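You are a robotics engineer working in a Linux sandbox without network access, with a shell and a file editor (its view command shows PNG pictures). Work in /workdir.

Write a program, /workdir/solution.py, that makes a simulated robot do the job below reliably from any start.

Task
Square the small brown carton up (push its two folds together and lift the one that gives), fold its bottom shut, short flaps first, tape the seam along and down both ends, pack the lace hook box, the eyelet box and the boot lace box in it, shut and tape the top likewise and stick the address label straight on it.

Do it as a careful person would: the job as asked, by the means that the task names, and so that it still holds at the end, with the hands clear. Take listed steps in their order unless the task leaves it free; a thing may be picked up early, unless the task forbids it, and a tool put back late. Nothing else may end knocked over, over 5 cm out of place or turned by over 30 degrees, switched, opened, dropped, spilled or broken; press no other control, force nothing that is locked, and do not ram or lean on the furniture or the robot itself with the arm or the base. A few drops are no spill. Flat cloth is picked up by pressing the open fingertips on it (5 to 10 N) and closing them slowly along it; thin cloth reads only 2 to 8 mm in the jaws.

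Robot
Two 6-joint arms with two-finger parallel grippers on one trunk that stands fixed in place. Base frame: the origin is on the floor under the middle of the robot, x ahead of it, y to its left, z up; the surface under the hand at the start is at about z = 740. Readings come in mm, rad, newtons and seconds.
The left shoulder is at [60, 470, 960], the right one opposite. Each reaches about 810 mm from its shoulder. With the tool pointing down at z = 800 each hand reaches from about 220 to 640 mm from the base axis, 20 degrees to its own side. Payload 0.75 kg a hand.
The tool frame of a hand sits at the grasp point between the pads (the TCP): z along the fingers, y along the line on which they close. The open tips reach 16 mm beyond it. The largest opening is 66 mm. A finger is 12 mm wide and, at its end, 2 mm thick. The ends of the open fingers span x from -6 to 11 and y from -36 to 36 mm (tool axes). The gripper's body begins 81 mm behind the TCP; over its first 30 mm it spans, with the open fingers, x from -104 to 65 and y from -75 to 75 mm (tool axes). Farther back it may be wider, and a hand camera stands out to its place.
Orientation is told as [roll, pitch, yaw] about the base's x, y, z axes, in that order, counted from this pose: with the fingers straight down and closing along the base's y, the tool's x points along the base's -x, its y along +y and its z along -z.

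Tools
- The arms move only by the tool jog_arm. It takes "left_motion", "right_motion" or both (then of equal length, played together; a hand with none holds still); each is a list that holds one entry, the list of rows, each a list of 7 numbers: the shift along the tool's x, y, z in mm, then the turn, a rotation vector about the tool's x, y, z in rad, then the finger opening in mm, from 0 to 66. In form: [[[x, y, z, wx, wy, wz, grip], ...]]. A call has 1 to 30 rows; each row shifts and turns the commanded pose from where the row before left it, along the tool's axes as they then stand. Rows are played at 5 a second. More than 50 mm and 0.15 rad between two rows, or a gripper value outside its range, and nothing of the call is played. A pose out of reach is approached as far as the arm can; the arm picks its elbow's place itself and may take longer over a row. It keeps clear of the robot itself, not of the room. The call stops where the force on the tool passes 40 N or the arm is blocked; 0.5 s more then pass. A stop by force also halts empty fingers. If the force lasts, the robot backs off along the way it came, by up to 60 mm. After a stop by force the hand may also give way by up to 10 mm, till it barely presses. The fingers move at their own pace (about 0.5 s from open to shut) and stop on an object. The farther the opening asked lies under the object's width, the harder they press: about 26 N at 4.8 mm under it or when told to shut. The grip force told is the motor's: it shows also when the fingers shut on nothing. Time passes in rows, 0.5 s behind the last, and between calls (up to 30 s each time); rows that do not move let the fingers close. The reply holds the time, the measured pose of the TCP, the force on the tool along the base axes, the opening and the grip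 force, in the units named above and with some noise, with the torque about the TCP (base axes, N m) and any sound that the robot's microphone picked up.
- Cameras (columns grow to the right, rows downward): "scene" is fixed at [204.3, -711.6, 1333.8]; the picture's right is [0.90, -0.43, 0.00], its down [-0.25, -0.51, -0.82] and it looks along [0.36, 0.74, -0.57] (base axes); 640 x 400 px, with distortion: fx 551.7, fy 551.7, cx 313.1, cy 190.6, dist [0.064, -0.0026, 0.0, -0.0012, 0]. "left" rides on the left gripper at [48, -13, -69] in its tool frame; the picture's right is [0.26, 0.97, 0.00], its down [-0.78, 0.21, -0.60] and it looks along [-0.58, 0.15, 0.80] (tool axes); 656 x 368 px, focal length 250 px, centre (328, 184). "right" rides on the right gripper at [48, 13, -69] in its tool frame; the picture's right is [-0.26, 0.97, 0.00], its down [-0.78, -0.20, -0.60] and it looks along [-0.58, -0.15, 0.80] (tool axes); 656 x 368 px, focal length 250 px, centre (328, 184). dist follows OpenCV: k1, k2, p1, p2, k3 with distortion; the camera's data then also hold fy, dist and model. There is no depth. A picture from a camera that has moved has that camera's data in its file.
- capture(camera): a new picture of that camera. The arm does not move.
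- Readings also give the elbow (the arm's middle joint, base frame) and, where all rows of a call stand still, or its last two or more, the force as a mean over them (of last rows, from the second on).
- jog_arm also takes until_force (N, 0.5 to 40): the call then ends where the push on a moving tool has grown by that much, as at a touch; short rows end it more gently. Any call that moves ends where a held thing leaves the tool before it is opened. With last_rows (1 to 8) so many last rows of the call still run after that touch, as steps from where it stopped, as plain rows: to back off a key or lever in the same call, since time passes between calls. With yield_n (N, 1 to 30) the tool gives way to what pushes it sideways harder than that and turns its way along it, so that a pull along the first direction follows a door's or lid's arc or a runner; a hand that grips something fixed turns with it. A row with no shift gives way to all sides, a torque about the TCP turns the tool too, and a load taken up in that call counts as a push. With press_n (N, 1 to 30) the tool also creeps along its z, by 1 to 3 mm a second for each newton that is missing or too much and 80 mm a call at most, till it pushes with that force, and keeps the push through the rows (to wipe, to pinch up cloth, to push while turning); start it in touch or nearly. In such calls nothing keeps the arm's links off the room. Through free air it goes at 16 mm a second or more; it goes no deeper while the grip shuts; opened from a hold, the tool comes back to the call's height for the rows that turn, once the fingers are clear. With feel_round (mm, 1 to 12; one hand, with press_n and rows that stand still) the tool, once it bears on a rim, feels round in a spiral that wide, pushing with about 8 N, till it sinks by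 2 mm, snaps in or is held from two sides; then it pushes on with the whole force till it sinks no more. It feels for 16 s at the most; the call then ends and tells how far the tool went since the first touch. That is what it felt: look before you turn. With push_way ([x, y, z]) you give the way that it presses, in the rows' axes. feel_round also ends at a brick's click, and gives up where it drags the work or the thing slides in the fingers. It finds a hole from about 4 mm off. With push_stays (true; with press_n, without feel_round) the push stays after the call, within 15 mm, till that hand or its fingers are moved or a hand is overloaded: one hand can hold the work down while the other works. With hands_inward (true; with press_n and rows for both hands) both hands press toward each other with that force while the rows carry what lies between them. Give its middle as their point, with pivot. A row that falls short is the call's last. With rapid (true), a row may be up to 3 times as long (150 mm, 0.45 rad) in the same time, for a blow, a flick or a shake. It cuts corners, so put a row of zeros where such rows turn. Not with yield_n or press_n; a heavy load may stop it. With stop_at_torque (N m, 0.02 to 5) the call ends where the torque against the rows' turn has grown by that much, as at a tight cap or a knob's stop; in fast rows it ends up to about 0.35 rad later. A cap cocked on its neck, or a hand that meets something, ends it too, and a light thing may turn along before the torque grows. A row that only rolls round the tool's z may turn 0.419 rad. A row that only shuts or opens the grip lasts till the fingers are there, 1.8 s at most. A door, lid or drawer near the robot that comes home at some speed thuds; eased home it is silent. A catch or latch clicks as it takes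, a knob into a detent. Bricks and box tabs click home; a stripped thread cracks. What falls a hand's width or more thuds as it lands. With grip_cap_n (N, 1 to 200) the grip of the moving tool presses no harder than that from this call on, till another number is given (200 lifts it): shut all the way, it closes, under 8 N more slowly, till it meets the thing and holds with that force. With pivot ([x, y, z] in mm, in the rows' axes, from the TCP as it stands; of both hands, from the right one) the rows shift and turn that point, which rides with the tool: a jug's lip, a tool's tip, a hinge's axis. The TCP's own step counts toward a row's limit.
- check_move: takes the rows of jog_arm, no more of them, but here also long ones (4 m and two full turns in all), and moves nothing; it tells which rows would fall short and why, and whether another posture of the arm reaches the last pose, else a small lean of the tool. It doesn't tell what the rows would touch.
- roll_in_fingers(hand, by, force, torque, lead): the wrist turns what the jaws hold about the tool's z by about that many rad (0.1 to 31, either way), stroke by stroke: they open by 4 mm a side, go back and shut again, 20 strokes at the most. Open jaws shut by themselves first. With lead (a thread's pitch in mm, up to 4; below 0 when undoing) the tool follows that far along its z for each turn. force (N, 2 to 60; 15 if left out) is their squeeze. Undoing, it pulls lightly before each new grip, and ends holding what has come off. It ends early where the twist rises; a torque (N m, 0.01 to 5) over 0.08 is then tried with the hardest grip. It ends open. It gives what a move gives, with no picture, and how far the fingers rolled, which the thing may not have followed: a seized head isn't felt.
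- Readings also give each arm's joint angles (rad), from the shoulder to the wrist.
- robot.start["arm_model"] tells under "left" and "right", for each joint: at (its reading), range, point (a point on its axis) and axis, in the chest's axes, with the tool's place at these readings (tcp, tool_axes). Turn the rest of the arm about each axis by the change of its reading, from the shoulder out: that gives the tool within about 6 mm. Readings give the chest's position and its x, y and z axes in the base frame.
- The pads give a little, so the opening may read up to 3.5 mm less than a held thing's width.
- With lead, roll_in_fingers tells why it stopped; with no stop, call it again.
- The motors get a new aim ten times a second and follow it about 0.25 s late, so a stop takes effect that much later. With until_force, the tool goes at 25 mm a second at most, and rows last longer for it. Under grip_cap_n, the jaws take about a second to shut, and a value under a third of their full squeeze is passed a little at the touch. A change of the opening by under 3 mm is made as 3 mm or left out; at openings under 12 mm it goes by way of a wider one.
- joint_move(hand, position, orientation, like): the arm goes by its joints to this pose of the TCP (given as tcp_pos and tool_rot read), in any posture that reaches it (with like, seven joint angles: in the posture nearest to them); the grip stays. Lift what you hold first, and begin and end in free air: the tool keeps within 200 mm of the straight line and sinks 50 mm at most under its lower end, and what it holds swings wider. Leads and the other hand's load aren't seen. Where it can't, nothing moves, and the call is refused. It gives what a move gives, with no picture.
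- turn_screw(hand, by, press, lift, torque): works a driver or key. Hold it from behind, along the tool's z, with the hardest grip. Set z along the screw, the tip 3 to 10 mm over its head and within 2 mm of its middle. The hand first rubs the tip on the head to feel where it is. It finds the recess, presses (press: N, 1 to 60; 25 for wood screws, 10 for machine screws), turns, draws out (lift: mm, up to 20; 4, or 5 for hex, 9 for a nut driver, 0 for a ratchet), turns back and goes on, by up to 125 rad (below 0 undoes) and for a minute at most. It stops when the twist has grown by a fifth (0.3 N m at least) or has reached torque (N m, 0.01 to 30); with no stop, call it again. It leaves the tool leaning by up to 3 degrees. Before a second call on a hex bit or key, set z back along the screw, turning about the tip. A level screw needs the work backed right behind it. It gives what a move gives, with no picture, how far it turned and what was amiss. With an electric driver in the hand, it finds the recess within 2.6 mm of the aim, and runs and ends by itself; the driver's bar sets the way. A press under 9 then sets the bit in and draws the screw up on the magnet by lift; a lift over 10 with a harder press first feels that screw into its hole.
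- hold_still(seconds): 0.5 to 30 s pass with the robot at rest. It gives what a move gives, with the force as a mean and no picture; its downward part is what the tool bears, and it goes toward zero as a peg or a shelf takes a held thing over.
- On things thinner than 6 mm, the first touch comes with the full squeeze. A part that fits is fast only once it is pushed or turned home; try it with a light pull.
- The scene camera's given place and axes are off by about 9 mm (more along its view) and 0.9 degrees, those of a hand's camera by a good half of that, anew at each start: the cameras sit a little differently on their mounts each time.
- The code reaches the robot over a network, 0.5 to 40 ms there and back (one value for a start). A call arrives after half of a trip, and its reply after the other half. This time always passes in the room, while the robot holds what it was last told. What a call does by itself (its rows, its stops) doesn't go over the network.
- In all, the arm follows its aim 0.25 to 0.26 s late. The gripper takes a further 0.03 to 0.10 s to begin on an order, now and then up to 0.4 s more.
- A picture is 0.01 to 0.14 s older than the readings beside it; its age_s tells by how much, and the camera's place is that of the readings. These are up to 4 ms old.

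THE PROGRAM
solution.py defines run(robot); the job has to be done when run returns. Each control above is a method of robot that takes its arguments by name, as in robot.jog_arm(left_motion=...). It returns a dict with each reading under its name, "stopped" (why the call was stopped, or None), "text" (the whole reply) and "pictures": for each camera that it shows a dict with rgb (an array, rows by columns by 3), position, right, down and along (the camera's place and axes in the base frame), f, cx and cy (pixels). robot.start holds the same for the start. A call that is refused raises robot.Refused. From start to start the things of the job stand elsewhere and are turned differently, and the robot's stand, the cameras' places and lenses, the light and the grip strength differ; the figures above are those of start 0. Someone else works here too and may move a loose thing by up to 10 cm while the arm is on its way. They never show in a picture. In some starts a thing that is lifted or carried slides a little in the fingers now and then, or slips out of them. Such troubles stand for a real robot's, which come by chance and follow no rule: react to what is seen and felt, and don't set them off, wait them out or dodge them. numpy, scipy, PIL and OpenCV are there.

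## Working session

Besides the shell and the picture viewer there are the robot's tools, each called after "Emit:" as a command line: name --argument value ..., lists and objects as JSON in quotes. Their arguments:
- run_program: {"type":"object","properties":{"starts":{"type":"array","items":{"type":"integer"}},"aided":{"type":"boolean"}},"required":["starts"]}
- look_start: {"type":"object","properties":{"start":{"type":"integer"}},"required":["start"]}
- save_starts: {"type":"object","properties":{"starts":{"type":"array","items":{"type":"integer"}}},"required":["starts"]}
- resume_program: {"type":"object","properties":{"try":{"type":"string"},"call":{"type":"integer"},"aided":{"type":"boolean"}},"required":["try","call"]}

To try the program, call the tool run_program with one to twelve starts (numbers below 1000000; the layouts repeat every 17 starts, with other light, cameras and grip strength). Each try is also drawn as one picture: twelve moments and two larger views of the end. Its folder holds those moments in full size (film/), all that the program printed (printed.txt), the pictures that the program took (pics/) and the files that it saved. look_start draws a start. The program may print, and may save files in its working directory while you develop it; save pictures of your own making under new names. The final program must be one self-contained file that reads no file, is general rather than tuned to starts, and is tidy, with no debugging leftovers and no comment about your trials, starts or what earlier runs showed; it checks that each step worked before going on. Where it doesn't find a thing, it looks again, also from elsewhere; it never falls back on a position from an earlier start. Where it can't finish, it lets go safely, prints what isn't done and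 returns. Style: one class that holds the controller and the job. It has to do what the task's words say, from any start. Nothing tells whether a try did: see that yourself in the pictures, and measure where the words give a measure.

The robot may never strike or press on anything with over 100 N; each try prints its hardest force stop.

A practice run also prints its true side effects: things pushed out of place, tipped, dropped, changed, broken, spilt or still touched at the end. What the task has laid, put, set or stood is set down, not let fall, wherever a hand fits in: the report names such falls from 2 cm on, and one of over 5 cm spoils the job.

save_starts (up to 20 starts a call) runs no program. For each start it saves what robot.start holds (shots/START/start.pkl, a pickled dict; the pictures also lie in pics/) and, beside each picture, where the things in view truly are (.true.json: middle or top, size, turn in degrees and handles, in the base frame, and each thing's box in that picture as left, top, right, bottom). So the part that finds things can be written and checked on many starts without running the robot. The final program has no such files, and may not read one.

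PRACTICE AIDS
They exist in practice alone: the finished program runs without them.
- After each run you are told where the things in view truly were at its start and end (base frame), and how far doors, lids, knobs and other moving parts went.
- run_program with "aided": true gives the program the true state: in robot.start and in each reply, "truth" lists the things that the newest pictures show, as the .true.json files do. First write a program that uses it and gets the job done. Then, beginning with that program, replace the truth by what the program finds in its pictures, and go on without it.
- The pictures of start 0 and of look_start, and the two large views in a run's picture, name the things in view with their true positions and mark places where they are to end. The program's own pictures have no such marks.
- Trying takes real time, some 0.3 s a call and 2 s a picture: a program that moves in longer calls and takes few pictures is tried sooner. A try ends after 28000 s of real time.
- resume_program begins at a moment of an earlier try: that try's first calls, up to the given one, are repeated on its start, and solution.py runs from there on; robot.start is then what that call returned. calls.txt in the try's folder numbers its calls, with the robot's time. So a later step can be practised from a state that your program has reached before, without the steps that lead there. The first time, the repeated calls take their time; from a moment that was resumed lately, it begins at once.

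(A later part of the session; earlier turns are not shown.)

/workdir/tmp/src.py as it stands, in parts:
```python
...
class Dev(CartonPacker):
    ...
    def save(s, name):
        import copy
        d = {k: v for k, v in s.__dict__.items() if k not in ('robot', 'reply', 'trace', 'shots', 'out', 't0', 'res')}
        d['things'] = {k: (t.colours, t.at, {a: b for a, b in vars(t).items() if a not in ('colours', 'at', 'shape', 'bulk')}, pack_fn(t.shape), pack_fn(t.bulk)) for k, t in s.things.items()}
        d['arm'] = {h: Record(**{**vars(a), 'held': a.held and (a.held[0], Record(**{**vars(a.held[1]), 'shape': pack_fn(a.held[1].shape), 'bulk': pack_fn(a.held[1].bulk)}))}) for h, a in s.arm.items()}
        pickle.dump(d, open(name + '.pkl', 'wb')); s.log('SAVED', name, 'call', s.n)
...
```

Emit:
run_program --starts '[247,248,249,250,251,252,253,254,255,256]'

```text
start 247: the program ran to its end; ended at 2222 s after 1124 calls; force stops 0; side effects: none; picture: runs/105_start247/film.png
truly, at the start (base frame, mm): small brown carton middle [448.0, -231.0, 742.0], turned -125.0 degrees; lace hook box middle [329.0, 137.0, 766.0], turned 91.0 degrees; small brown carton inside top [411.0, -205.0, 813.0], turned -125.0 degrees; eyelet box middle [327.0, 224.0, 765.0], turned 91.0 degrees; boot lace box middle [324.0, 308.0, 764.0], turned 91.0 degrees; address label middle [521.0, 169.0, 815.0], turned -110.0 degrees; small brown carton front bottom flap middle [377.0, -181.0, 742.0], turned to 0.0 degrees (shut 90.0, open 0.0); small brown carton back bottom flap middle [297.0, -296.0, 751.0], turned to 0.0 degrees (shut 90.0, open 0.0); small brown carton left bottom flap middle [397.0, -159.0, 748.0], turned to 0.0 degrees (shut 90.0, open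 0.0); small brown carton back wall middle [368.0, -346.0, 751.0], turned to 178.0 degrees (shut 90.0, open 0.0); small brown carton left wall middle [465.0, -206.0, 748.0], turned to 2.0 degrees (shut 90.0, open 0.0); small brown carton right bottom flap middle [283.0, -323.0, 744.0], turned to -0.0 degrees (shut 90.0, open 0.0); goods board middle [327.0, 222.0, 744.0], turned 91.0 degrees; small brown carton right wall middle [350.0, -370.0, 744.0], turned to 2.0 degrees (shut 90.0, open 0.0); small brown carton left top flap middle [533.0, -253.0, 748.0], turned to 0.0 degrees (shut 90.0, open 0.0); small brown carton front top flap middle [519.0, -280.0, 742.0], turned to 0.0 degrees (shut 90.0, open 0.0)
truly, at the end (base frame, mm): small brown carton middle [320.0, -146.0, 792.0], turned 47.0 degrees; address label middle [368.0, -186.0, 845.0], turned 138.0 degrees; orange t-shirt middle [457.0, -897.0, 784.0], its own corners (two of the hem, then the upper outer ends) [[551.0, -889.0, 744.0], [446.0, -917.0, 742.0], [537.0, -768.0, 752.0], [526.0, -957.0, 741.0]], the middle of its top edge [346.0, -865.0, 744.0], 12% lying open; plate board middle [543.0, 618.0, 750.0], turned -90.0 degrees; goods board middle [327.0, 222.0, 744.0], turned 91.0 degrees
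truly, parts that move: small brown carton front bottom flap turns from 90 (shut) to 0 (open) degrees: 0 at the start, 0 to 90.5 on the way, 90 at the end; small brown carton back bottom flap turns from 90 (shut) to 0 (open) degrees: 0 at the start, -8.7 to 90.5 on the way, 90 at the end; small brown carton left bottom flap turns from 90 (shut) to 0 (open) degrees: 0 at the start, 0 to 160.3 on the way, 89.9 at the end; small brown carton back wall turns from 90 (shut) to 0 (open) degrees: 178 at the start, 45 to 178 on the way, 92.5 at the end; small brown carton left wall turns from 90 (shut) to 0 (open) degrees: 2 at the start, 2 to 135 on the way, 87.5 at the end; small brown carton right bottom flap turns from 90 (shut) to 0 (open) degrees: -0 at the start, -0 to 153 on the way, 89.7 at the end; small brown carton right wall turns from 90 (shut) to 0 (open) degrees: 2 at the start, 2 to 135 on the way, 87.5 at the end; small brown carton left top flap turns from 90 (shut) to 0 (open) degrees: 0 at the start, 0 to 142.8 on the way, 90 at the end
Trouble in squaring the carton up: there is no room for the left hand.
Trouble in squaring the carton up: there is no room for the left hand.
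Trouble in packing the eyelet box: the move was stopped (stopped in row 5 (right hand): the held thing left the tool; the commanded pose is now the measured one).
Trouble in shutting and taping the top: the tape did not stick.
The carton is packed and labelled.

start 248: the program ran to its end; ended at 1475 s after 736 calls; force stops 0; side effects: none; picture: runs/105_start248/film.png
truly, at the start (base frame, mm): small brown carton middle [380.0, -165.0, 742.0], turned -114.0 degrees; lace hook box middle [329.0, 197.0, 766.0], turned -91.0 degrees; small brown carton inside top [340.0, -146.0, 813.0], turned -114.0 degrees; eyelet box middle [328.0, 110.0, 765.0], turned -91.0 degrees; boot lace box middle [327.0, 26.0, 764.0], turned -91.0 degrees; address label middle [464.0, 196.0, 815.0], turned -79.0 degrees; small brown carton left bottom flap middle [317.0, -104.0, 748.0], turned to 0.0 degrees (shut 90.0, open 0.0); small brown carton front bottom flap middle [301.0, -130.0, 742.0], turned to 0.0 degrees (shut 90.0, open 0.0); goods board middle [328.0, 112.0, 744.0], turned -91.0 degrees; small brown carton left wall middle [393.0, -137.0, 748.0], turned to 2.0 degrees (shut 90.0, open 0.0); label feeder middle [490.0, 201.0, 777.0], turned -79.0 degrees; small brown carton back bottom flap middle [245.0, -257.0, 751.0], turned to 0.0 degrees (shut 90.0, open 0.0); small brown carton back wall middle [324.0, -292.0, 751.0], turned to 178.0 degrees (shut 90.0, open 0.0); small brown carton left top flap middle [468.0, -170.0, 748.0], turned to 0.0 degrees (shut 90.0, open 0.0); small brown carton front top flap middle [459.0, -200.0, 742.0], turned to 0.0 degrees (shut 90.0, open 0.0); small brown carton right bottom flap middle [236.0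, -287.0, 744.0], turned to -0.0 degrees (shut 90.0, open 0.0)
truly, at the end (base frame, mm): small brown carton middle [302.0, -156.0, 792.0], turned 48.0 degrees; address label middle [349.0, -198.0, 845.0], turned 139.0 degrees; small brown carton left top flap middle [313.0, -250.0, 837.0], turned to 92.7 degrees (shut 90.0, open 0.0); small brown carton back top flap middle [387.0, -223.0, 843.0], turned to 90.2 degrees (shut 90.0, open 0.0); small brown carton left wall middle [290.0, -277.0, 792.0], turned to 87.2 degrees (shut 90.0, open 0.0); edge fence middle [493.0, 602.0, 769.0], turned -180.0 degrees; red tape gun middle [527.0, -512.0, 769.0], turned -25.0 degrees; small brown carton back wall middle [414.0, -247.0, 792.0], turned to 92.8 degrees (shut 90.0, open 0.0); small brown carton front top flap middle [329.0, -180.0, 843.0], turned to 90.4 degrees (shut 90.0, open 0.0); striker plate middle [493.0, 664.0, 765.0], turned -180.0 degrees; plate board middle [493.0, 668.0, 750.0], turned -90.0 degrees; label feeder middle [490.0, 201.0, 777.0], turned -79.0 degrees
truly, parts that move: small brown carton left bottom flap turns from 90 (shut) to 0 (open) degrees: 0 at the start, 0 to 153.9 on the way, 89.9 at the end; small brown carton front bottom flap turns from 90 (shut) to 0 (open) degrees: 0 at the start, 0 to 90.4 on the way, 90 at the end; small brown carton left wall turns from 90 (shut) to 0 (open) degrees: 2 at the start, 2 to 135 on the way, 87.2 at the end; small brown carton back bottom flap turns from 90 (shut) to 0 (open) degrees: 0 at the start, -17.8 to 90.5 on the way, 90 at the end; small brown carton back wall turns from 90 (shut) to 0 (open) degrees: 178 at the start, 45 to 178 on the way, 92.8 at the end; small brown carton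 left top flap turns from 90 (shut) to 0 (open) degrees: 0 at the start, 0 to 153 on the way, 92.7 at the end; small brown carton front top flap turns from 90 (shut) to 0 (open) degrees: 0 at the start, 0 to 90.4 on the way, 90.4 at the end; small brown carton right bottom flap turns from 90 (shut) to 0 (open) degrees: -0 at the start, -0 to 154.8 on the way, 89.7 at the end
The carton is packed and labelled.

start 249: the program ran to its end; ended at 1694 s after 807 calls; force stops 0; side effects: none; picture: runs/105_start249/film.png
truly, at the start (base frame, mm): small brown carton middle [418.0, -100.0, 742.0], turned -90.0 degrees; lace hook box middle [369.0, 117.0, 766.0], turned 87.0 degrees; small brown carton inside top [373.0, -100.0, 813.0], turned -90.0 degrees; eyelet box middle [374.0, 204.0, 765.0], turned 87.0 degrees; boot lace box middle [379.0, 288.0, 764.0], turned 87.0 degrees; address label middle [522.0, 220.0, 815.0], turned -90.0 degrees; small brown carton left bottom flap middle [336.0, -70.0, 748.0], turned to 0.0 degrees (shut 90.0, open 0.0); small brown carton front bottom flap middle [332.0, -100.0, 742.0], turned to 0.0 degrees (shut 90.0, open 0.0); goods board middle [374.0, 202.0, 744.0], turned 87.0 degrees; small brown carton left wall middle [418.0, -70.0, 748.0], turned to 2.0 degrees (shut 90.0, open 0.0); small brown carton back bottom flap middle [332.0, -240.0, 751.0], turned to 0.0 degrees (shut 90.0, open 0.0); label feeder middle [548.0, 220.0, 777.0], turned -90.0 degrees; small brown carton back wall middle [418.0, -240.0, 751.0], turned to 178.0 degrees (shut 90.0, open 0.0); small brown carton left top flap middle [500.0, -70.0, 748.0], turned to 0.0 degrees (shut 90.0, open 0.0); small brown carton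 front top flap middle [504.0, -100.0, 742.0], turned to 0.0 degrees (shut 90.0, open 0.0); small brown carton right bottom flap middle [336.0, -270.0, 744.0], turned to -0.0 degrees (shut 90.0, open 0.0)
truly, at the end (base frame, mm): small brown carton middle [316.0, -138.0, 792.0], turned 51.0 degrees; address label middle [367.0, -176.0, 845.0], turned 142.0 degrees; orange t-shirt middle [457.0, -797.0, 784.0], its own corners (two of the hem, then the upper outer ends) [[551.0, -789.0, 744.0], [446.0, -817.0, 742.0], [537.0, -668.0, 752.0], [526.0, -857.0, 741.0]], the middle of its top edge [346.0, -765.0, 744.0], 12% lying open; edge fence middle [543.0, 652.0, 769.0], turned -180.0 degrees
truly, parts that move: small brown carton left bottom flap turns from 90 (shut) to 0 (open) degrees: 0 at the start, 0 to 154 on the way, 89.8 at the end; small brown carton front bottom flap turns from 90 (shut) to 0 (open) degrees: 0 at the start, 0 to 90.5 on the way, 90 at the end; small brown carton left wall turns from 90 (shut) to 0 (open) degrees: 2 at the start, 2 to 135 on the way, 87.5 at the end; small brown carton back bottom flap turns from 90 (shut) to 0 (open) degrees: 0 at the start, -17.2 to 90.5 on the way, 90 at the end; small brown carton back wall turns from 90 (shut) to 0 (open) degrees: 178 at the start, 45 to 178 on the way, 92.5 at the end; small brown carton left top flap turns from 90 (shut) to 0 (open) degrees: 0 at the start, 0 to 152.3 on the way, 92.3 at the end; small brown carton front top flap turns from 90 (shut) to 0 (open) degrees: 0 at the start, -3.1 to 90.4 on the way, 90.4 at the end; small brown carton right bottom flap turns from 90 (shut) to 0 (open) degrees: -0 at the start, -0 to 153.8 on the way, 89.7 at the end
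The carton is packed and labelled.

start 250: the program ran to its end; ended at 1752 s after 874 calls; force stops 0; side effects: none; picture: runs/105_start250/film.png
truly, at the start (base frame, mm): small brown carton middle [468.0, -200.0, 742.0], turned -90.0 degrees; lace hook box middle [393.0, 220.0, 766.0], turned -90.0 degrees; small brown carton inside top [423.0, -200.0, 813.0], turned -90.0 degrees; eyelet box middle [393.0, 133.0, 765.0], turned -90.0 degrees; boot lace box middle [393.0, 49.0, 764.0], turned -90.0 degrees; address label middle [572.0, 120.0, 815.0], turned -90.0 degrees; small brown carton back bottom flap middle [382.0, -340.0, 751.0], turned to 0.0 degrees (shut 90.0, open 0.0); small brown carton front bottom flap middle [382.0, -200.0, 742.0], turned to 0.0 degrees (shut 90.0, open 0.0); small brown carton left bottom flap middle [386.0, -170.0, 748.0], turned to 0.0 degrees (shut 90.0, open 0.0); small brown carton back wall middle [468.0, -340.0, 751.0], turned to 178.0 degrees (shut 90.0, open 0.0); small brown carton left wall middle [468.0, -170.0, 748.0], turned to 2.0 degrees (shut 90.0, open 0.0); small brown carton right bottom flap middle [386.0, -370.0, 744.0], turned to -0.0 degrees (shut 90.0, open 0.0); small brown carton right wall middle [468.0, -370.0, 744.0], turned to 2.0 degrees (shut 90.0, open 0.0); small brown carton back top flap middle [554.0, -340.0, 751.0], turned to 0.0 degrees (shut 90.0, open 0.0); goods board middle [393.0, 135.0, 744.0], turned -90.0 degrees; small brown carton front top flap middle [554.0, -200.0, 742.0], turned to 0.0 degrees (shut 90.0, open 0.0)
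truly, at the end (base frame, mm): small brown carton middle [320.0, -141.0, 792.0], turned 48.0 degrees; address label middle [373.0, -183.0, 845.0], turned 139.0 degrees; edge fence middle [593.0, 552.0, 769.0], turned -180.0 degrees; striker plate middle [593.0, 614.0, 765.0], turned -180.0 degrees; small brown carton left wall middle [308.0, -262.0, 792.0], turned to 87.5 degrees (shut 90.0, open 0.0); small brown carton left top flap middle [330.0, -235.0, 838.0], turned to 92.6 degrees (shut 90.0, open 0.0)
truly, parts that move: small brown carton back bottom flap turns from 90 (shut) to 0 (open) degrees: 0 at the start, -6.8 to 90.6 on the way, 90 at the end; small brown carton front bottom flap turns from 90 (shut) to 0 (open) degrees: 0 at the start, 0 to 90.4 on the way, 90 at the end; small brown carton left bottom flap turns from 90 (shut) to 0 (open) degrees: 0 at the start, 0 to 151.7 on the way, 89.8 at the end; small brown carton back wall turns from 90 (shut) to 0 (open) degrees: 178 at the start, 45 to 178 on the way, 92.5 at the end; small brown carton left wall turns from 90 (shut) to 0 (open) degrees: 2 at the start, 2 to 135 on the way, 87.5 at the end; small brown carton right bottom flap turns from 90 (shut) to 0 (open) degrees: -0 at the start, -0 to 151.5 on the way, 89.7 at the end; small brown carton right wall turns from 90 (shut) to 0 (open) degrees: 2 at the start, 2 to 135 on the way, 87.5 at the end; small brown carton back top flap turns from 90 (shut) to 0 (open) degrees: 0 at the start, -1.8 to 90.6 on the way, 90.2 at the end
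The carton is packed and labelled.

start 251: the program ran to its end; ended at 1601 s after 719 calls; force stops 0; side effects: hook box is still touched; picture: runs/105_start251/film.png
truly, at the start (base frame, mm): small brown carton middle [395.0, -118.0, 742.0], turned -76.0 degrees; lace hook box middle [342.0, 251.0, 766.0], turned -89.0 degrees; small brown carton inside top [352.0, -129.0, 813.0], turned -76.0 degrees; eyelet box middle [344.0, 164.0, 765.0], turned -89.0 degrees; boot lace box middle [345.0, 80.0, 764.0], turned -89.0 degrees; address label middle [472.0, 234.0, 815.0], turned -94.0 degrees; small brown carton left wall middle [387.0, -89.0, 748.0], turned to 2.0 degrees (shut 90.0, open 0.0); small brown carton back wall middle [429.0, -254.0, 751.0], turned to 178.0 degrees (shut 90.0, open 0.0); small brown carton left bottom flap middle [307.0, -109.0, 748.0], turned to 0.0 degrees (shut 90.0, open 0.0); small brown carton front bottom flap middle [311.0, -139.0, 742.0], turned to 0.0 degrees (shut 90.0, open 0.0); goods board middle [344.0, 166.0, 744.0], turned -89.0 degrees; small brown carton back bottom flap middle [345.0, -275.0, 751.0], turned to 0.0 degrees (shut 90.0, open 0.0); small brown carton left top flap middle [467.0, -69.0, 748.0], turned to 0.0 degrees (shut 90.0, open 0.0); small brown carton front top flap middle [479.0, -97.0, 742.0], turned to 0.0 degrees (shut 90.0, open 0.0); small brown carton back top flap middle [513.0, -233.0, 751.0], turned to 0.0 degrees (shut 90.0, open 0.0); label feeder middle [498.0, 232.0, 777.0], turned -94.0 degrees
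truly, at the end (base frame, mm): small brown carton middle [300.0, -94.0, 792.0], turned 57.0 degrees; lace hook box middle [361.0, -473.0, 1093.0], turned -89.0 degrees; eyelet box middle [344.0, 164.0, 765.0], turned -89.0 degrees; boot lace box middle [346.0, 80.0, 764.0], turned -89.0 degrees; address label middle [472.0, 234.0, 815.0], turned -94.0 degrees; small brown carton left top flap middle [307.0, -216.0, 875.0], turned to -0.0 degrees (shut 90.0, open 0.0); small brown carton back top flap middle [423.0, -166.0, 879.0], turned to 1.4 degrees (shut 90.0, open 0.0); small brown carton left wall middle [307.0, -216.0, 792.0], turned to 87.5 degrees (shut 90.0, open 0.0); red tape gun middle [464.0, -265.0, 769.0], turned 6.0 degrees; small brown carton back wall middle [424.0, -167.0, 792.0], turned to 92.5 degrees (shut 90.0, open 0.0)
truly, parts that move: small brown carton left wall turns from 90 (shut) to 0 (open) degrees: 2 at the start, 2 to 135 on the way, 87.5 at the end; small brown carton back wall turns from 90 (shut) to 0 (open) degrees: 178 at the start, 45 to 178 on the way, 92.5 at the end; small brown carton left bottom flap turns from 90 (shut) to 0 (open) degrees: 0 at the start, 0 to 153 on the way, 90.2 at the end; small brown carton front bottom flap turns from 90 (shut) to 0 (open) degrees: 0 at the start, 0 to 90.4 on the way, 90.3 at the end; small brown carton back bottom flap turns from 90 (shut) to 0 (open) degrees: 0 at the start, -19 to 90.5 on the way, 90 at the end; small brown carton left top flap turns from 90 (shut) to 0 (open) degrees: 0 at the start, 0 to 0 on the way, -0 at the end; small brown carton front top flap turns from 90 (shut) to 0 (open) degrees: 0 at the start, -2.1 to 2 on the way, 0.7 at the end; small brown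 carton back top flap turns from 90 (shut) to 0 (open) degrees: 0 at the start, -2.1 to 4.1 on the way, 1.4 at the end
Trouble in shutting and taping the bottom: the move was stopped (stopped in row 29 (right hand): the held thing left the tool; the commanded pose is now the measured one).
Trouble in shutting and taping the bottom: the tape gun was not found.
Trouble in shutting and taping the bottom: the tape gun was not found.
Trouble in shutting and taping the bottom: there is no room for the right hand.
Trouble in turning the carton over: the move fell short.
Trouble in packing the lace hook box: the right arm cannot reach its place.
Trouble in packing the lace hook box: 'lace hook box'.
Trouble in packing the lace hook box: 'lace hook box'.
Trouble in packing the lace hook box: 'lace hook box'.
Trouble in packing the lace hook box: 'lace hook box'.
Not done: packing the lace hook box; packing the eyelet box; packing the boot lace box; folding the short top flaps; shutting and taping the top; sticking the label on.

start 252: the program ran to its end; ended at 1575 s after 753 calls; force stops 0; side effects: none; picture: runs/105_start252/film.png
truly, at the start (base frame, mm): small brown carton middle [426.0, -173.0, 742.0], turned -108.0 degrees; lace hook box middle [329.0, 21.0, 766.0], turned 91.0 degrees; small brown carton inside top [383.0, -159.0, 813.0], turned -108.0 degrees; eyelet box middle [328.0, 108.0, 765.0], turned 91.0 degrees; boot lace box middle [327.0, 192.0, 764.0], turned 91.0 degrees; address label middle [522.0, 158.0, 815.0], turned -82.0 degrees; small brown carton back wall middle [383.0, -306.0, 751.0], turned to 178.0 degrees (shut 90.0, open 0.0); small brown carton back top flap middle [465.0, -333.0, 751.0], turned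 to 0.0 degrees (shut 90.0, open 0.0); small brown carton back bottom flap middle [301.0, -280.0, 751.0], turned to 0.0 degrees (shut 90.0, open 0.0); small brown carton left wall middle [435.0, -144.0, 748.0], turned to 2.0 degrees (shut 90.0, open 0.0); small brown carton front top flap middle [508.0, -200.0, 742.0], turned to 0.0 degrees (shut 90.0, open 0.0); small brown carton left top flap middle [513.0, -170.0, 748.0], turned to 0.0 degrees (shut 90.0, open 0.0); small brown carton front bottom flap middle [344.0, -147.0, 742.0], turned to 0.0 degrees (shut 90.0, open 0.0); small brown carton left bottom flap middle [357.0, -119.0, 748.0], turned to 0.0 degrees (shut 90.0, open 0.0); goods board middle [328.0, 106.0, 744.0], turned 91.0 degrees; label feeder middle [548.0, 162.0, 777.0], turned -82.0 degrees
truly, at the end (base frame, mm): small brown carton middle [324.0, -156.0, 792.0], turned 47.0 degrees; address label middle [372.0, -198.0, 845.0], turned 137.0 degrees; small brown carton back top flap middle [407.0, -225.0, 843.0], turned to 90.2 degrees (shut 90.0, open 0.0); red tape gun middle [486.0, -525.0, 769.0], turned -5.0 degrees; small brown carton front top flap middle [350.0, -180.0, 843.0], turned to 90.4 degrees (shut 90.0, open 0.0); small brown carton right top flap middle [425.0, -155.0, 839.0], turned to 90.2 degrees (shut 90.0, open 0.0)
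truly, parts that move: small brown carton back wall turns from 90 (shut) to 0 (open) degrees: 178 at the start, 45 to 178 on the way, 92.7 at the end; small brown carton back top flap turns from 90 (shut) to 0 (open) degrees: 0 at the start, -2 to 90.5 on the way, 90.2 at the end; small brown carton back bottom flap turns from 90 (shut) to 0 (open) degrees: 0 at the start, -7.2 to 90.5 on the way, 90 at the end; small brown carton left wall turns from 90 (shut) to 0 (open) degrees: 2 at the start, 2 to 135 on the way, 87.3 at the end; small brown carton front top flap turns from 90 (shut) to 0 (open) degrees: 0 at the start, -2.4 to 90.4 on the way, 90.4 at the end; small brown carton left top flap turns from 90 (shut) to 0 (open) degrees: 0 at the start, 0 to 158.3 on the way, 91.5 at the end; small brown carton front bottom flap turns from 90 (shut) to 0 (open) degrees: 0 at the start, 0 to 90.4 on the way, 90 at the end; small brown carton left bottom flap turns from 90 (shut) to 0 (open) degrees: 0 at the start, 0 to 152.7 on the way, 89.8 at the end
The carton is packed and labelled.

start 253: the program ran to its end; ended at 2334 s after 1161 calls; force stops 0; side effects: none; picture: runs/105_start253/film.png
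truly, at the start (base frame, mm): small brown carton middle [452.0, -219.0, 742.0], turned -62.0 degrees; lace hook box middle [380.0, 314.0, 766.0], turned -87.0 degrees; small brown carton inside top [413.0, -239.0, 813.0], turned -62.0 degrees; eyelet box middle [385.0, 227.0, 765.0], turned -87.0 degrees; boot lace box middle [389.0, 144.0, 764.0], turned -87.0 degrees; address label middle [533.0, 72.0, 815.0], turned -79.0 degrees; small brown carton left bottom flap middle [365.0, -230.0, 748.0], turned to 0.0 degrees (shut 90.0, open 0.0); small brown carton front bottom flap middle [376.0, -259.0, 742.0], turned to 0.0 degrees (shut 90.0, open 0.0); small brown carton left wall middle [438.0, -192.0, 748.0], turned to 2.0 degrees (shut 90.0, open 0.0); small brown carton left top flap middle [511.0, -154.0, 748.0], turned to 0.0 degrees (shut 90.0, open 0.0); small brown carton front top flap middle [529.0, -179.0, 742.0], turned to 0.0 degrees (shut 90.0, open 0.0); small brown carton back bottom flap middle [440.0, -383.0, 751.0], turned to 0.0 degrees (shut 90.0, open 0.0); small brown carton back wall middle [517.0, -343.0, 751.0], turned to 178.0 degrees (shut 90.0, open 0.0); goods board middle [385.0, 229.0, 744.0], turned -87.0 degrees; small brown carton back top flap middle [593.0, -303.0, 751.0], turned to 0.0 degrees (shut 90.0, open 0.0); label feeder middle [558.0, 77.0, 777.0], turned -79.0 degrees
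truly, at the end (base frame, mm): small brown carton middle [294.0, -150.0, 792.0], turned 50.0 degrees; address label middle [358.0, -190.0, 845.0], turned -41.0 degrees; edge fence middle [543.0, 552.0, 769.0], turned -180.0 degrees; striker plate middle [543.0, 614.0, 765.0], turned -180.0 degrees; orange t-shirt middle [456.0, -898.0, 784.0], its own corners (two of the hem, then the upper outer ends) [[550.0, -889.0, 744.0], [446.0, -917.0, 742.0], [537.0, -769.0, 752.0], [525.0, -957.0, 741.0]], the middle of its top edge [346.0, -865.0, 744.0], 12% lying open; plate board middle [543.0, 618.0, 750.0], turned -90.0 degrees; goods board middle [385.0, 229.0, 744.0], turned -87.0 degrees
truly, parts that move: small brown carton left bottom flap turns from 90 (shut) to 0 (open) degrees: 0 at the start, 0 to 150.4 on the way, 89.8 at the end; small brown carton front bottom flap turns from 90 (shut) to 0 (open) degrees: 0 at the start, 0 to 90.4 on the way, 90 at the end; small brown carton left wall turns from 90 (shut) to 0 (open) degrees: 2 at the start, 2 to 135 on the way, 87.9 at the end; small brown carton left top flap turns from 90 (shut) to 0 (open) degrees: 0 at the start, 0 to 142.4 on the way, 90 at the end; small brown carton front top flap turns from 90 (shut) to 0 (open) degrees: 0 at the start, -1.6 to 90.4 on the way, 90.3 at the end; small brown carton back bottom flap turns from 90 (shut) to 0 (open) degrees: 0 at the start, -11 to 90.4 on the way, 90 at the end; small brown carton back wall turns from 90 (shut) to 0 (open) degrees: 178 at the start, 45 to 178 on the way, 92.1 at the end; small brown carton back top flap turns from 90 (shut) to 0 (open) degrees: 0 at the start, -2 to 90.5 on the way, 90.2 at the end
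Trouble in shutting and taping the top: the tape does not run along the seam and down both ends in one piece.
Trouble in shutting and taping the top: the move was stopped (stopped in row 16 (right hand): the held thing left the tool; the commanded pose is now the measured one).
Trouble in shutting and taping the top: the tape gun was not found.
Trouble in shutting and taping the top: the tape gun was not found.
The carton is packed and labelled.

start 254: the program ran to its end; ended at 1595 s after 814 calls; force stops 1, the hardest at 40 N; side effects: none; picture: runs/105_start254/film.png
truly, at the start (base frame, mm): small brown carton middle [407.0, -247.0, 742.0], turned -100.0 degrees; lace hook box middle [366.0, 99.0, 766.0], turned -77.0 degrees; small brown carton inside top [363.0, -239.0, 813.0], turned -100.0 degrees; eyelet box middle [385.0, 14.0, 765.0], turned -77.0 degrees; boot lace box middle [404.0, -68.0, 764.0], turned -77.0 degrees; address label middle [534.0, 87.0, 815.0], turned -91.0 degrees; small brown carton left wall middle [412.0, -217.0, 748.0], turned to 2.0 degrees (shut 90.0, open 0.0); goods board middle [385.0, 16.0, 744.0], turned -77.0 degrees; small brown carton left bottom flap middle [331.0, -202.0, 748.0], turned to 0.0 degrees (shut 90.0, open 0.0); small brown carton front bottom flap middle [322.0, -231.0, 742.0], turned to 0.0 degrees (shut 90.0, open 0.0); small brown carton back wall middle [382.0, -384.0, 751.0], turned to 178.0 degrees (shut 90.0, open 0.0); small brown carton back bottom flap middle [297.0, -369.0, 751.0], turned to 0.0 degrees (shut 90.0, open 0.0); small brown carton left top flap middle [493.0, -232.0, 748.0], turned to 0.0 degrees (shut 90.0, open 0.0); small brown carton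 front top flap middle [492.0, -262.0, 742.0], turned to 0.0 degrees (shut 90.0, open 0.0); small brown carton back top flap middle [467.0, -400.0, 751.0], turned to 0.0 degrees (shut 90.0, open 0.0); label feeder middle [560.0, 87.0, 777.0], turned -91.0 degrees
truly, at the end (base frame, mm): small brown carton middle [349.0, -171.0, 792.0], turned 39.0 degrees; address label middle [403.0, -232.0, 845.0], turned -54.0 degrees; small brown carton left top flap middle [344.0, -266.0, 838.0], turned to 92.2 degrees (shut 90.0, open 0.0); small brown carton back top flap middle [421.0, -252.0, 843.0], turned to 90.3 degrees (shut 90.0, open 0.0); small brown carton left wall middle [317.0, -289.0, 792.0], turned to 87.4 degrees (shut 90.0, open 0.0); small brown carton front top flap middle [372.0, -199.0, 843.0], turned to 90.4 degrees (shut 90.0, open 0.0); edge fence middle [543.0, 502.0, 769.0], turned -180.0 degrees; red tape gun middle [471.0, -604.0, 769.0], turned -23.0 degrees; small brown carton right top flap middle [449.0, -185.0, 839.0], turned to 90.4 degrees (shut 90.0, open 0.0); plate board middle [543.0, 568.0, 750.0], turned -90.0 degrees
truly, parts that move: small brown carton left wall turns from 90 (shut) to 0 (open) degrees: 2 at the start, 2 to 135 on the way, 87.4 at the end; small brown carton left bottom flap turns from 90 (shut) to 0 (open) degrees: 0 at the start, 0 to 153.5 on the way, 89.9 at the end; small brown carton front bottom flap turns from 90 (shut) to 0 (open) degrees: 0 at the start, 0 to 90.4 on the way, 90.2 at the end; small brown carton back wall turns from 90 (shut) to 0 (open) degrees: 178 at the start, 45 to 178 on the way, 92.6 at the end; small brown carton back bottom flap turns from 90 (shut) to 0 (open) degrees: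 0 at the start, -19.8 to 90.5 on the way, 90 at the end; small brown carton left top flap turns from 90 (shut) to 0 (open) degrees: 0 at the start, 0 to 152.2 on the way, 92.2 at the end; small brown carton front top flap turns from 90 (shut) to 0 (open) degrees: 0 at the start, -1.6 to 90.4 on the way, 90.4 at the end; small brown carton back top flap turns from 90 (shut) to 0 (open) degrees: 0 at the start, -1.9 to 90.4 on the way, 90.3 at the end
Trouble in shutting and taping the top: the move was stopped (stopped in row 4 (left hand): the force on the tool passed its limit at 40 N (the readings are from after the stop); the commanded pose is now the measured one).
The carton is packed and labelled.

start 255: the program ran to its end; ended at 1639 s after 775 calls; force stops 0; side effects: none; picture: runs/105_start255/film.png
truly, at the start (base frame, mm): small brown carton middle [475.0, -49.0, 742.0], turned -81.0 degrees; lace hook box middle [338.0, 154.0, 766.0], turned 86.0 degrees; small brown carton inside top [431.0, -57.0, 813.0], turned -81.0 degrees; eyelet box middle [344.0, 241.0, 765.0], turned 86.0 degrees; boot lace box middle [351.0, 325.0, 764.0], turned 86.0 degrees; address label middle [514.0, 203.0, 815.0], turned -82.0 degrees; small brown carton left bottom flap middle [389.0, -33.0, 748.0], turned to 0.0 degrees (shut 90.0, open 0.0); goods board middle [344.0, 239.0, 744.0], turned 86.0 degrees; small brown carton front bottom flap middle [390.0, -63.0, 742.0], turned to 0.0 degrees (shut 90.0, open 0.0); label feeder middle [539.0, 206.0, 777.0], turned -82.0 degrees; small brown carton back bottom flap middle [413.0, -202.0, 751.0], turned to 0.0 degrees (shut 90.0, open 0.0); small brown carton left wall middle [470.0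, -20.0, 748.0], turned to 2.0 degrees (shut 90.0, open 0.0); small brown carton right bottom flap middle [421.0, -231.0, 744.0], turned to -0.0 degrees (shut 90.0, open 0.0); small brown carton back wall middle [498.0, -187.0, 751.0], turned to 178.0 degrees (shut 90.0, open 0.0); small brown carton left top flap middle [552.0, -6.0, 748.0], turned to 0.0 degrees (shut 90.0, open 0.0); small brown carton right wall middle [503.0, -217.0, 744.0], turned to 2.0 degrees (shut 90.0, open 0.0)
truly, at the end (base frame, mm): small brown carton middle [312.0, -155.0, 792.0], turned 48.0 degrees; address label middle [361.0, -197.0, 845.0], turned 137.0 degrees; orange t-shirt middle [456.0, -848.0, 784.0], its own corners (two of the hem, then the upper outer ends) [[550.0, -839.0, 744.0], [446.0, -867.0, 742.0], [537.0, -719.0, 752.0], [525.0, -907.0, 741.0]], the middle of its top edge [346.0, -815.0, 744.0], 12% lying open; edge fence middle [543.0, 602.0, 769.0], turned -180.0 degrees; striker plate middle [543.0, 664.0, 765.0], turned -180.0 degrees; goods board middle [344.0, 239.0, 744.0], turned 86.0 degrees; plate board middle [543.0, 668.0, 750.0], turned -90.0 degrees
truly, parts that move: small brown carton left bottom flap turns from 90 (shut) to 0 (open) degrees: 0 at the start, 0 to 152.9 on the way, 89.8 at the end; small brown carton front bottom flap turns from 90 (shut) to 0 (open) degrees: 0 at the start, 0 to 90.4 on the way, 90 at the end; small brown carton back bottom flap turns from 90 (shut) to 0 (open) degrees: 0 at the start, -12.9 to 90.6 on the way, 90 at the end; small brown carton left wall turns from 90 (shut) to 0 (open) degrees: 2 at the start, 2 to 135 on the way, 87.8 at the end; small brown carton right bottom flap turns from 90 (shut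) to 0 (open) degrees: -0 at the start, -0 to 151.4 on the way, 89.7 at the end; small brown carton back wall turns from 90 (shut) to 0 (open) degrees: 178 at the start, 45 to 178 on the way, 92.2 at the end; small brown carton left top flap turns from 90 (shut) to 0 (open) degrees: 0 at the start, 0 to 142.9 on the way, 90 at the end; small brown carton right wall turns from 90 (shut) to 0 (open) degrees: 2 at the start, 2 to 135 on the way, 87.8 at the end
The carton is packed and labelled.

start 256: the program ran to its end; ended at 1793 s after 927 calls; force stops 0; side effects: none; picture: runs/105_start256/film.png
truly, at the start (base frame, mm): small brown carton middle [366.0, -154.0, 742.0], turned -81.0 degrees; lace hook box middle [353.0, 269.0, 766.0], turned -95.0 degrees; small brown carton inside top [322.0, -161.0, 813.0], turned -81.0 degrees; eyelet box middle [346.0, 183.0, 765.0], turned -95.0 degrees; boot lace box middle [338.0, 99.0, 764.0], turned -95.0 degrees; address label middle [506.0, 170.0, 815.0], turned -81.0 degrees; small brown carton left bottom flap middle [280.0, -137.0, 748.0], turned to 0.0 degrees (shut 90.0, open 0.0); small brown carton left wall middle [362.0, -125.0, 748.0], turned to 2.0 degrees (shut 90.0, open 0.0); small brown carton front bottom flap middle [281.0, -167.0, 742.0], turned to 0.0 degrees (shut 90.0, open 0.0); goods board middle [346.0, 185.0, 744.0], turned -95.0 degrees; small brown carton left top flap middle [443.0, -112.0, 748.0], turned to 0.0 degrees (shut 90.0, open 0.0); small brown carton back bottom flap middle [302.0, -306.0, 751.0], turned to 0.0 degrees (shut 90.0, open 0.0); small brown carton back wall middle [388.0, -293.0, 751.0], turned to 178.0 degrees (shut 90.0, open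 0.0); small brown carton front top flap middle [452.0, -141.0, 742.0], turned to 0.0 degrees (shut 90.0, open 0.0); label feeder middle [532.0, 174.0, 777.0], turned -81.0 degrees; small brown carton right bottom flap middle [311.0, -335.0, 744.0], turned to -0.0 degrees (shut 90.0, open 0.0)
truly, at the end (base frame, mm): small brown carton middle [306.0, -164.0, 792.0], turned 50.0 degrees; address label middle [355.0, -201.0, 845.0], turned 139.0 degrees; red tape gun middle [492.0, -490.0, 769.0], turned 6.0 degrees; edge fence middle [543.0, 602.0, 769.0], turned -180.0 degrees; orange t-shirt middle [456.0, -848.0, 784.0], its own corners (two of the hem, then the upper outer ends) [[550.0, -839.0, 744.0], [446.0, -867.0, 742.0], [537.0, -719.0, 752.0], [525.0, -907.0, 741.0]], the middle of its top edge [346.0, -815.0, 744.0], 12% lying open; striker plate middle [543.0, 664.0, 765.0], turned -180.0 degrees; small brown carton left top flap middle [319.0, -258.0, 838.0], turned to 92.6 degrees (shut 90.0, open 0.0); plate board middle [543.0, 668.0, 750.0], turned -90.0 degrees; small brown carton left wall middle [297.0, -286.0, 792.0], turned to 87.6 degrees (shut 90.0, open 0.0)
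truly, parts that move: small brown carton left bottom flap turns from 90 (shut) to 0 (open) degrees: 0 at the start, 0 to 151.4 on the way, 89.8 at the end; small brown carton left wall turns from 90 (shut) to 0 (open) degrees: 2 at the start, 2 to 135 on the way, 87.6 at the end; small brown carton front bottom flap turns from 90 (shut) to 0 (open) degrees: 0 at the start, 0 to 90.4 on the way, 90 at the end; small brown carton left top flap turns from 90 (shut) to 0 (open) degrees: 0 at the start, 0 to 152.8 on the way, 92.6 at the end; small brown carton back bottom flap turns from 90 (shut) to 0 (open) degrees: 0 at the start, -19.7 to 90.5 on the way, 90 at the end; small brown carton back wall turns from 90 (shut) to 0 (open) degrees: 178 at the start, 45 to 178 on the way, 92.4 at the end; small brown carton front top flap turns from 90 (shut) to 0 (open) degrees: 0 at the start, -2.4 to 90.5 on the way, 90.4 at the end; small brown carton right bottom flap turns from 90 (shut) to 0 (open) degrees: -0 at the start, -0 to 154.7 on the way, 89.7 at the end
Trouble in packing the lace hook box: the move was stopped (stopped in row 4 (left hand): the held thing left the tool; the commanded pose is now the measured one).
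Trouble in packing the eyelet box: the fingers missed the eyelet box.
The carton is packed and labelled.
```

```bash
cd /workdir; python3 - <<'E'
from PIL import Image, ImageDraw
import glob
S=Image.new('RGB',(1920,1600))
for i,n in enumerate((247,248,249,250,251,252,253,254,255,256)):
    im=Image.open(sorted(glob.glob(f'runs/105_start{n}/film/*.png'))[-1]).convert('RGB').resize((640,400))
    ImageDraw.Draw(im).text((5,5),str(n),fill='yellow'); S.paste(im,(i%3*640,i//3*400))
S.save('tmp/ends105.png')
E
tail -32 runs/105_start251/calls.txt | tr '\n' ';'; ls runs/105_start251/pics | grep png | tail -40 | tr '\n' ' '
```

```text
688 1533.5 s jog_arm;689 1533.5 s capture;690 1535.8 s jog_arm;691 1537.7 s jog_arm;692 1539.5 s jog_arm;693 1541.4 s jog_arm;694 1543.2 s jog_arm;695 1545.1 s jog_arm;696 1546.8 s jog_arm;697 1548.8 s jog_arm;698 1553.2 s jog_arm;699 1553.2 s capture;700 1555.9 s jog_arm;701 1561.5 s jog_arm;702 1561.5 s capture;703 1567.3 s jog_arm;704 1567.3 s capture;705 1569.7 s jog_arm;706 1571.6 s jog_arm;707 1573.4 s jog_arm;708 1575.3 s jog_arm;709 1577.1 s jog_arm;710 1579.0 s jog_arm;711 1580.7 s jog_arm;712 1582.7 s jog_arm;713 1587.0 s jog_arm;714 1587.1 s capture;715 1589.8 s jog_arm;716 1595.4 s jog_arm;717 1595.4 s capture;718 1601.3 s jog_arm;719 1601.3 s capture;551_right.png 553_scene.png 565_right.png 568_left.png 570_scene.png 578_left.png 581_right.png 583_scene.png 585_right.png 588_left.png 590_scene.png 626_right.png 629_left.png 631_scene.png 633_right.png 636_left.png 638_scene.png 640_right.png 656_right.png 659_left.png 661_scene.png 663_right.png 665_scene.png 667_left.png 686_right.png 698_right.png 702_left.png 704_scene.png 714_right.png 717_left.png 719_scene.png 729_right.png 732_left.png 734_scene.png 744_right.png 747_left.png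 749_scene.png 759_right.png 762_left.png 764_scene.png 
```

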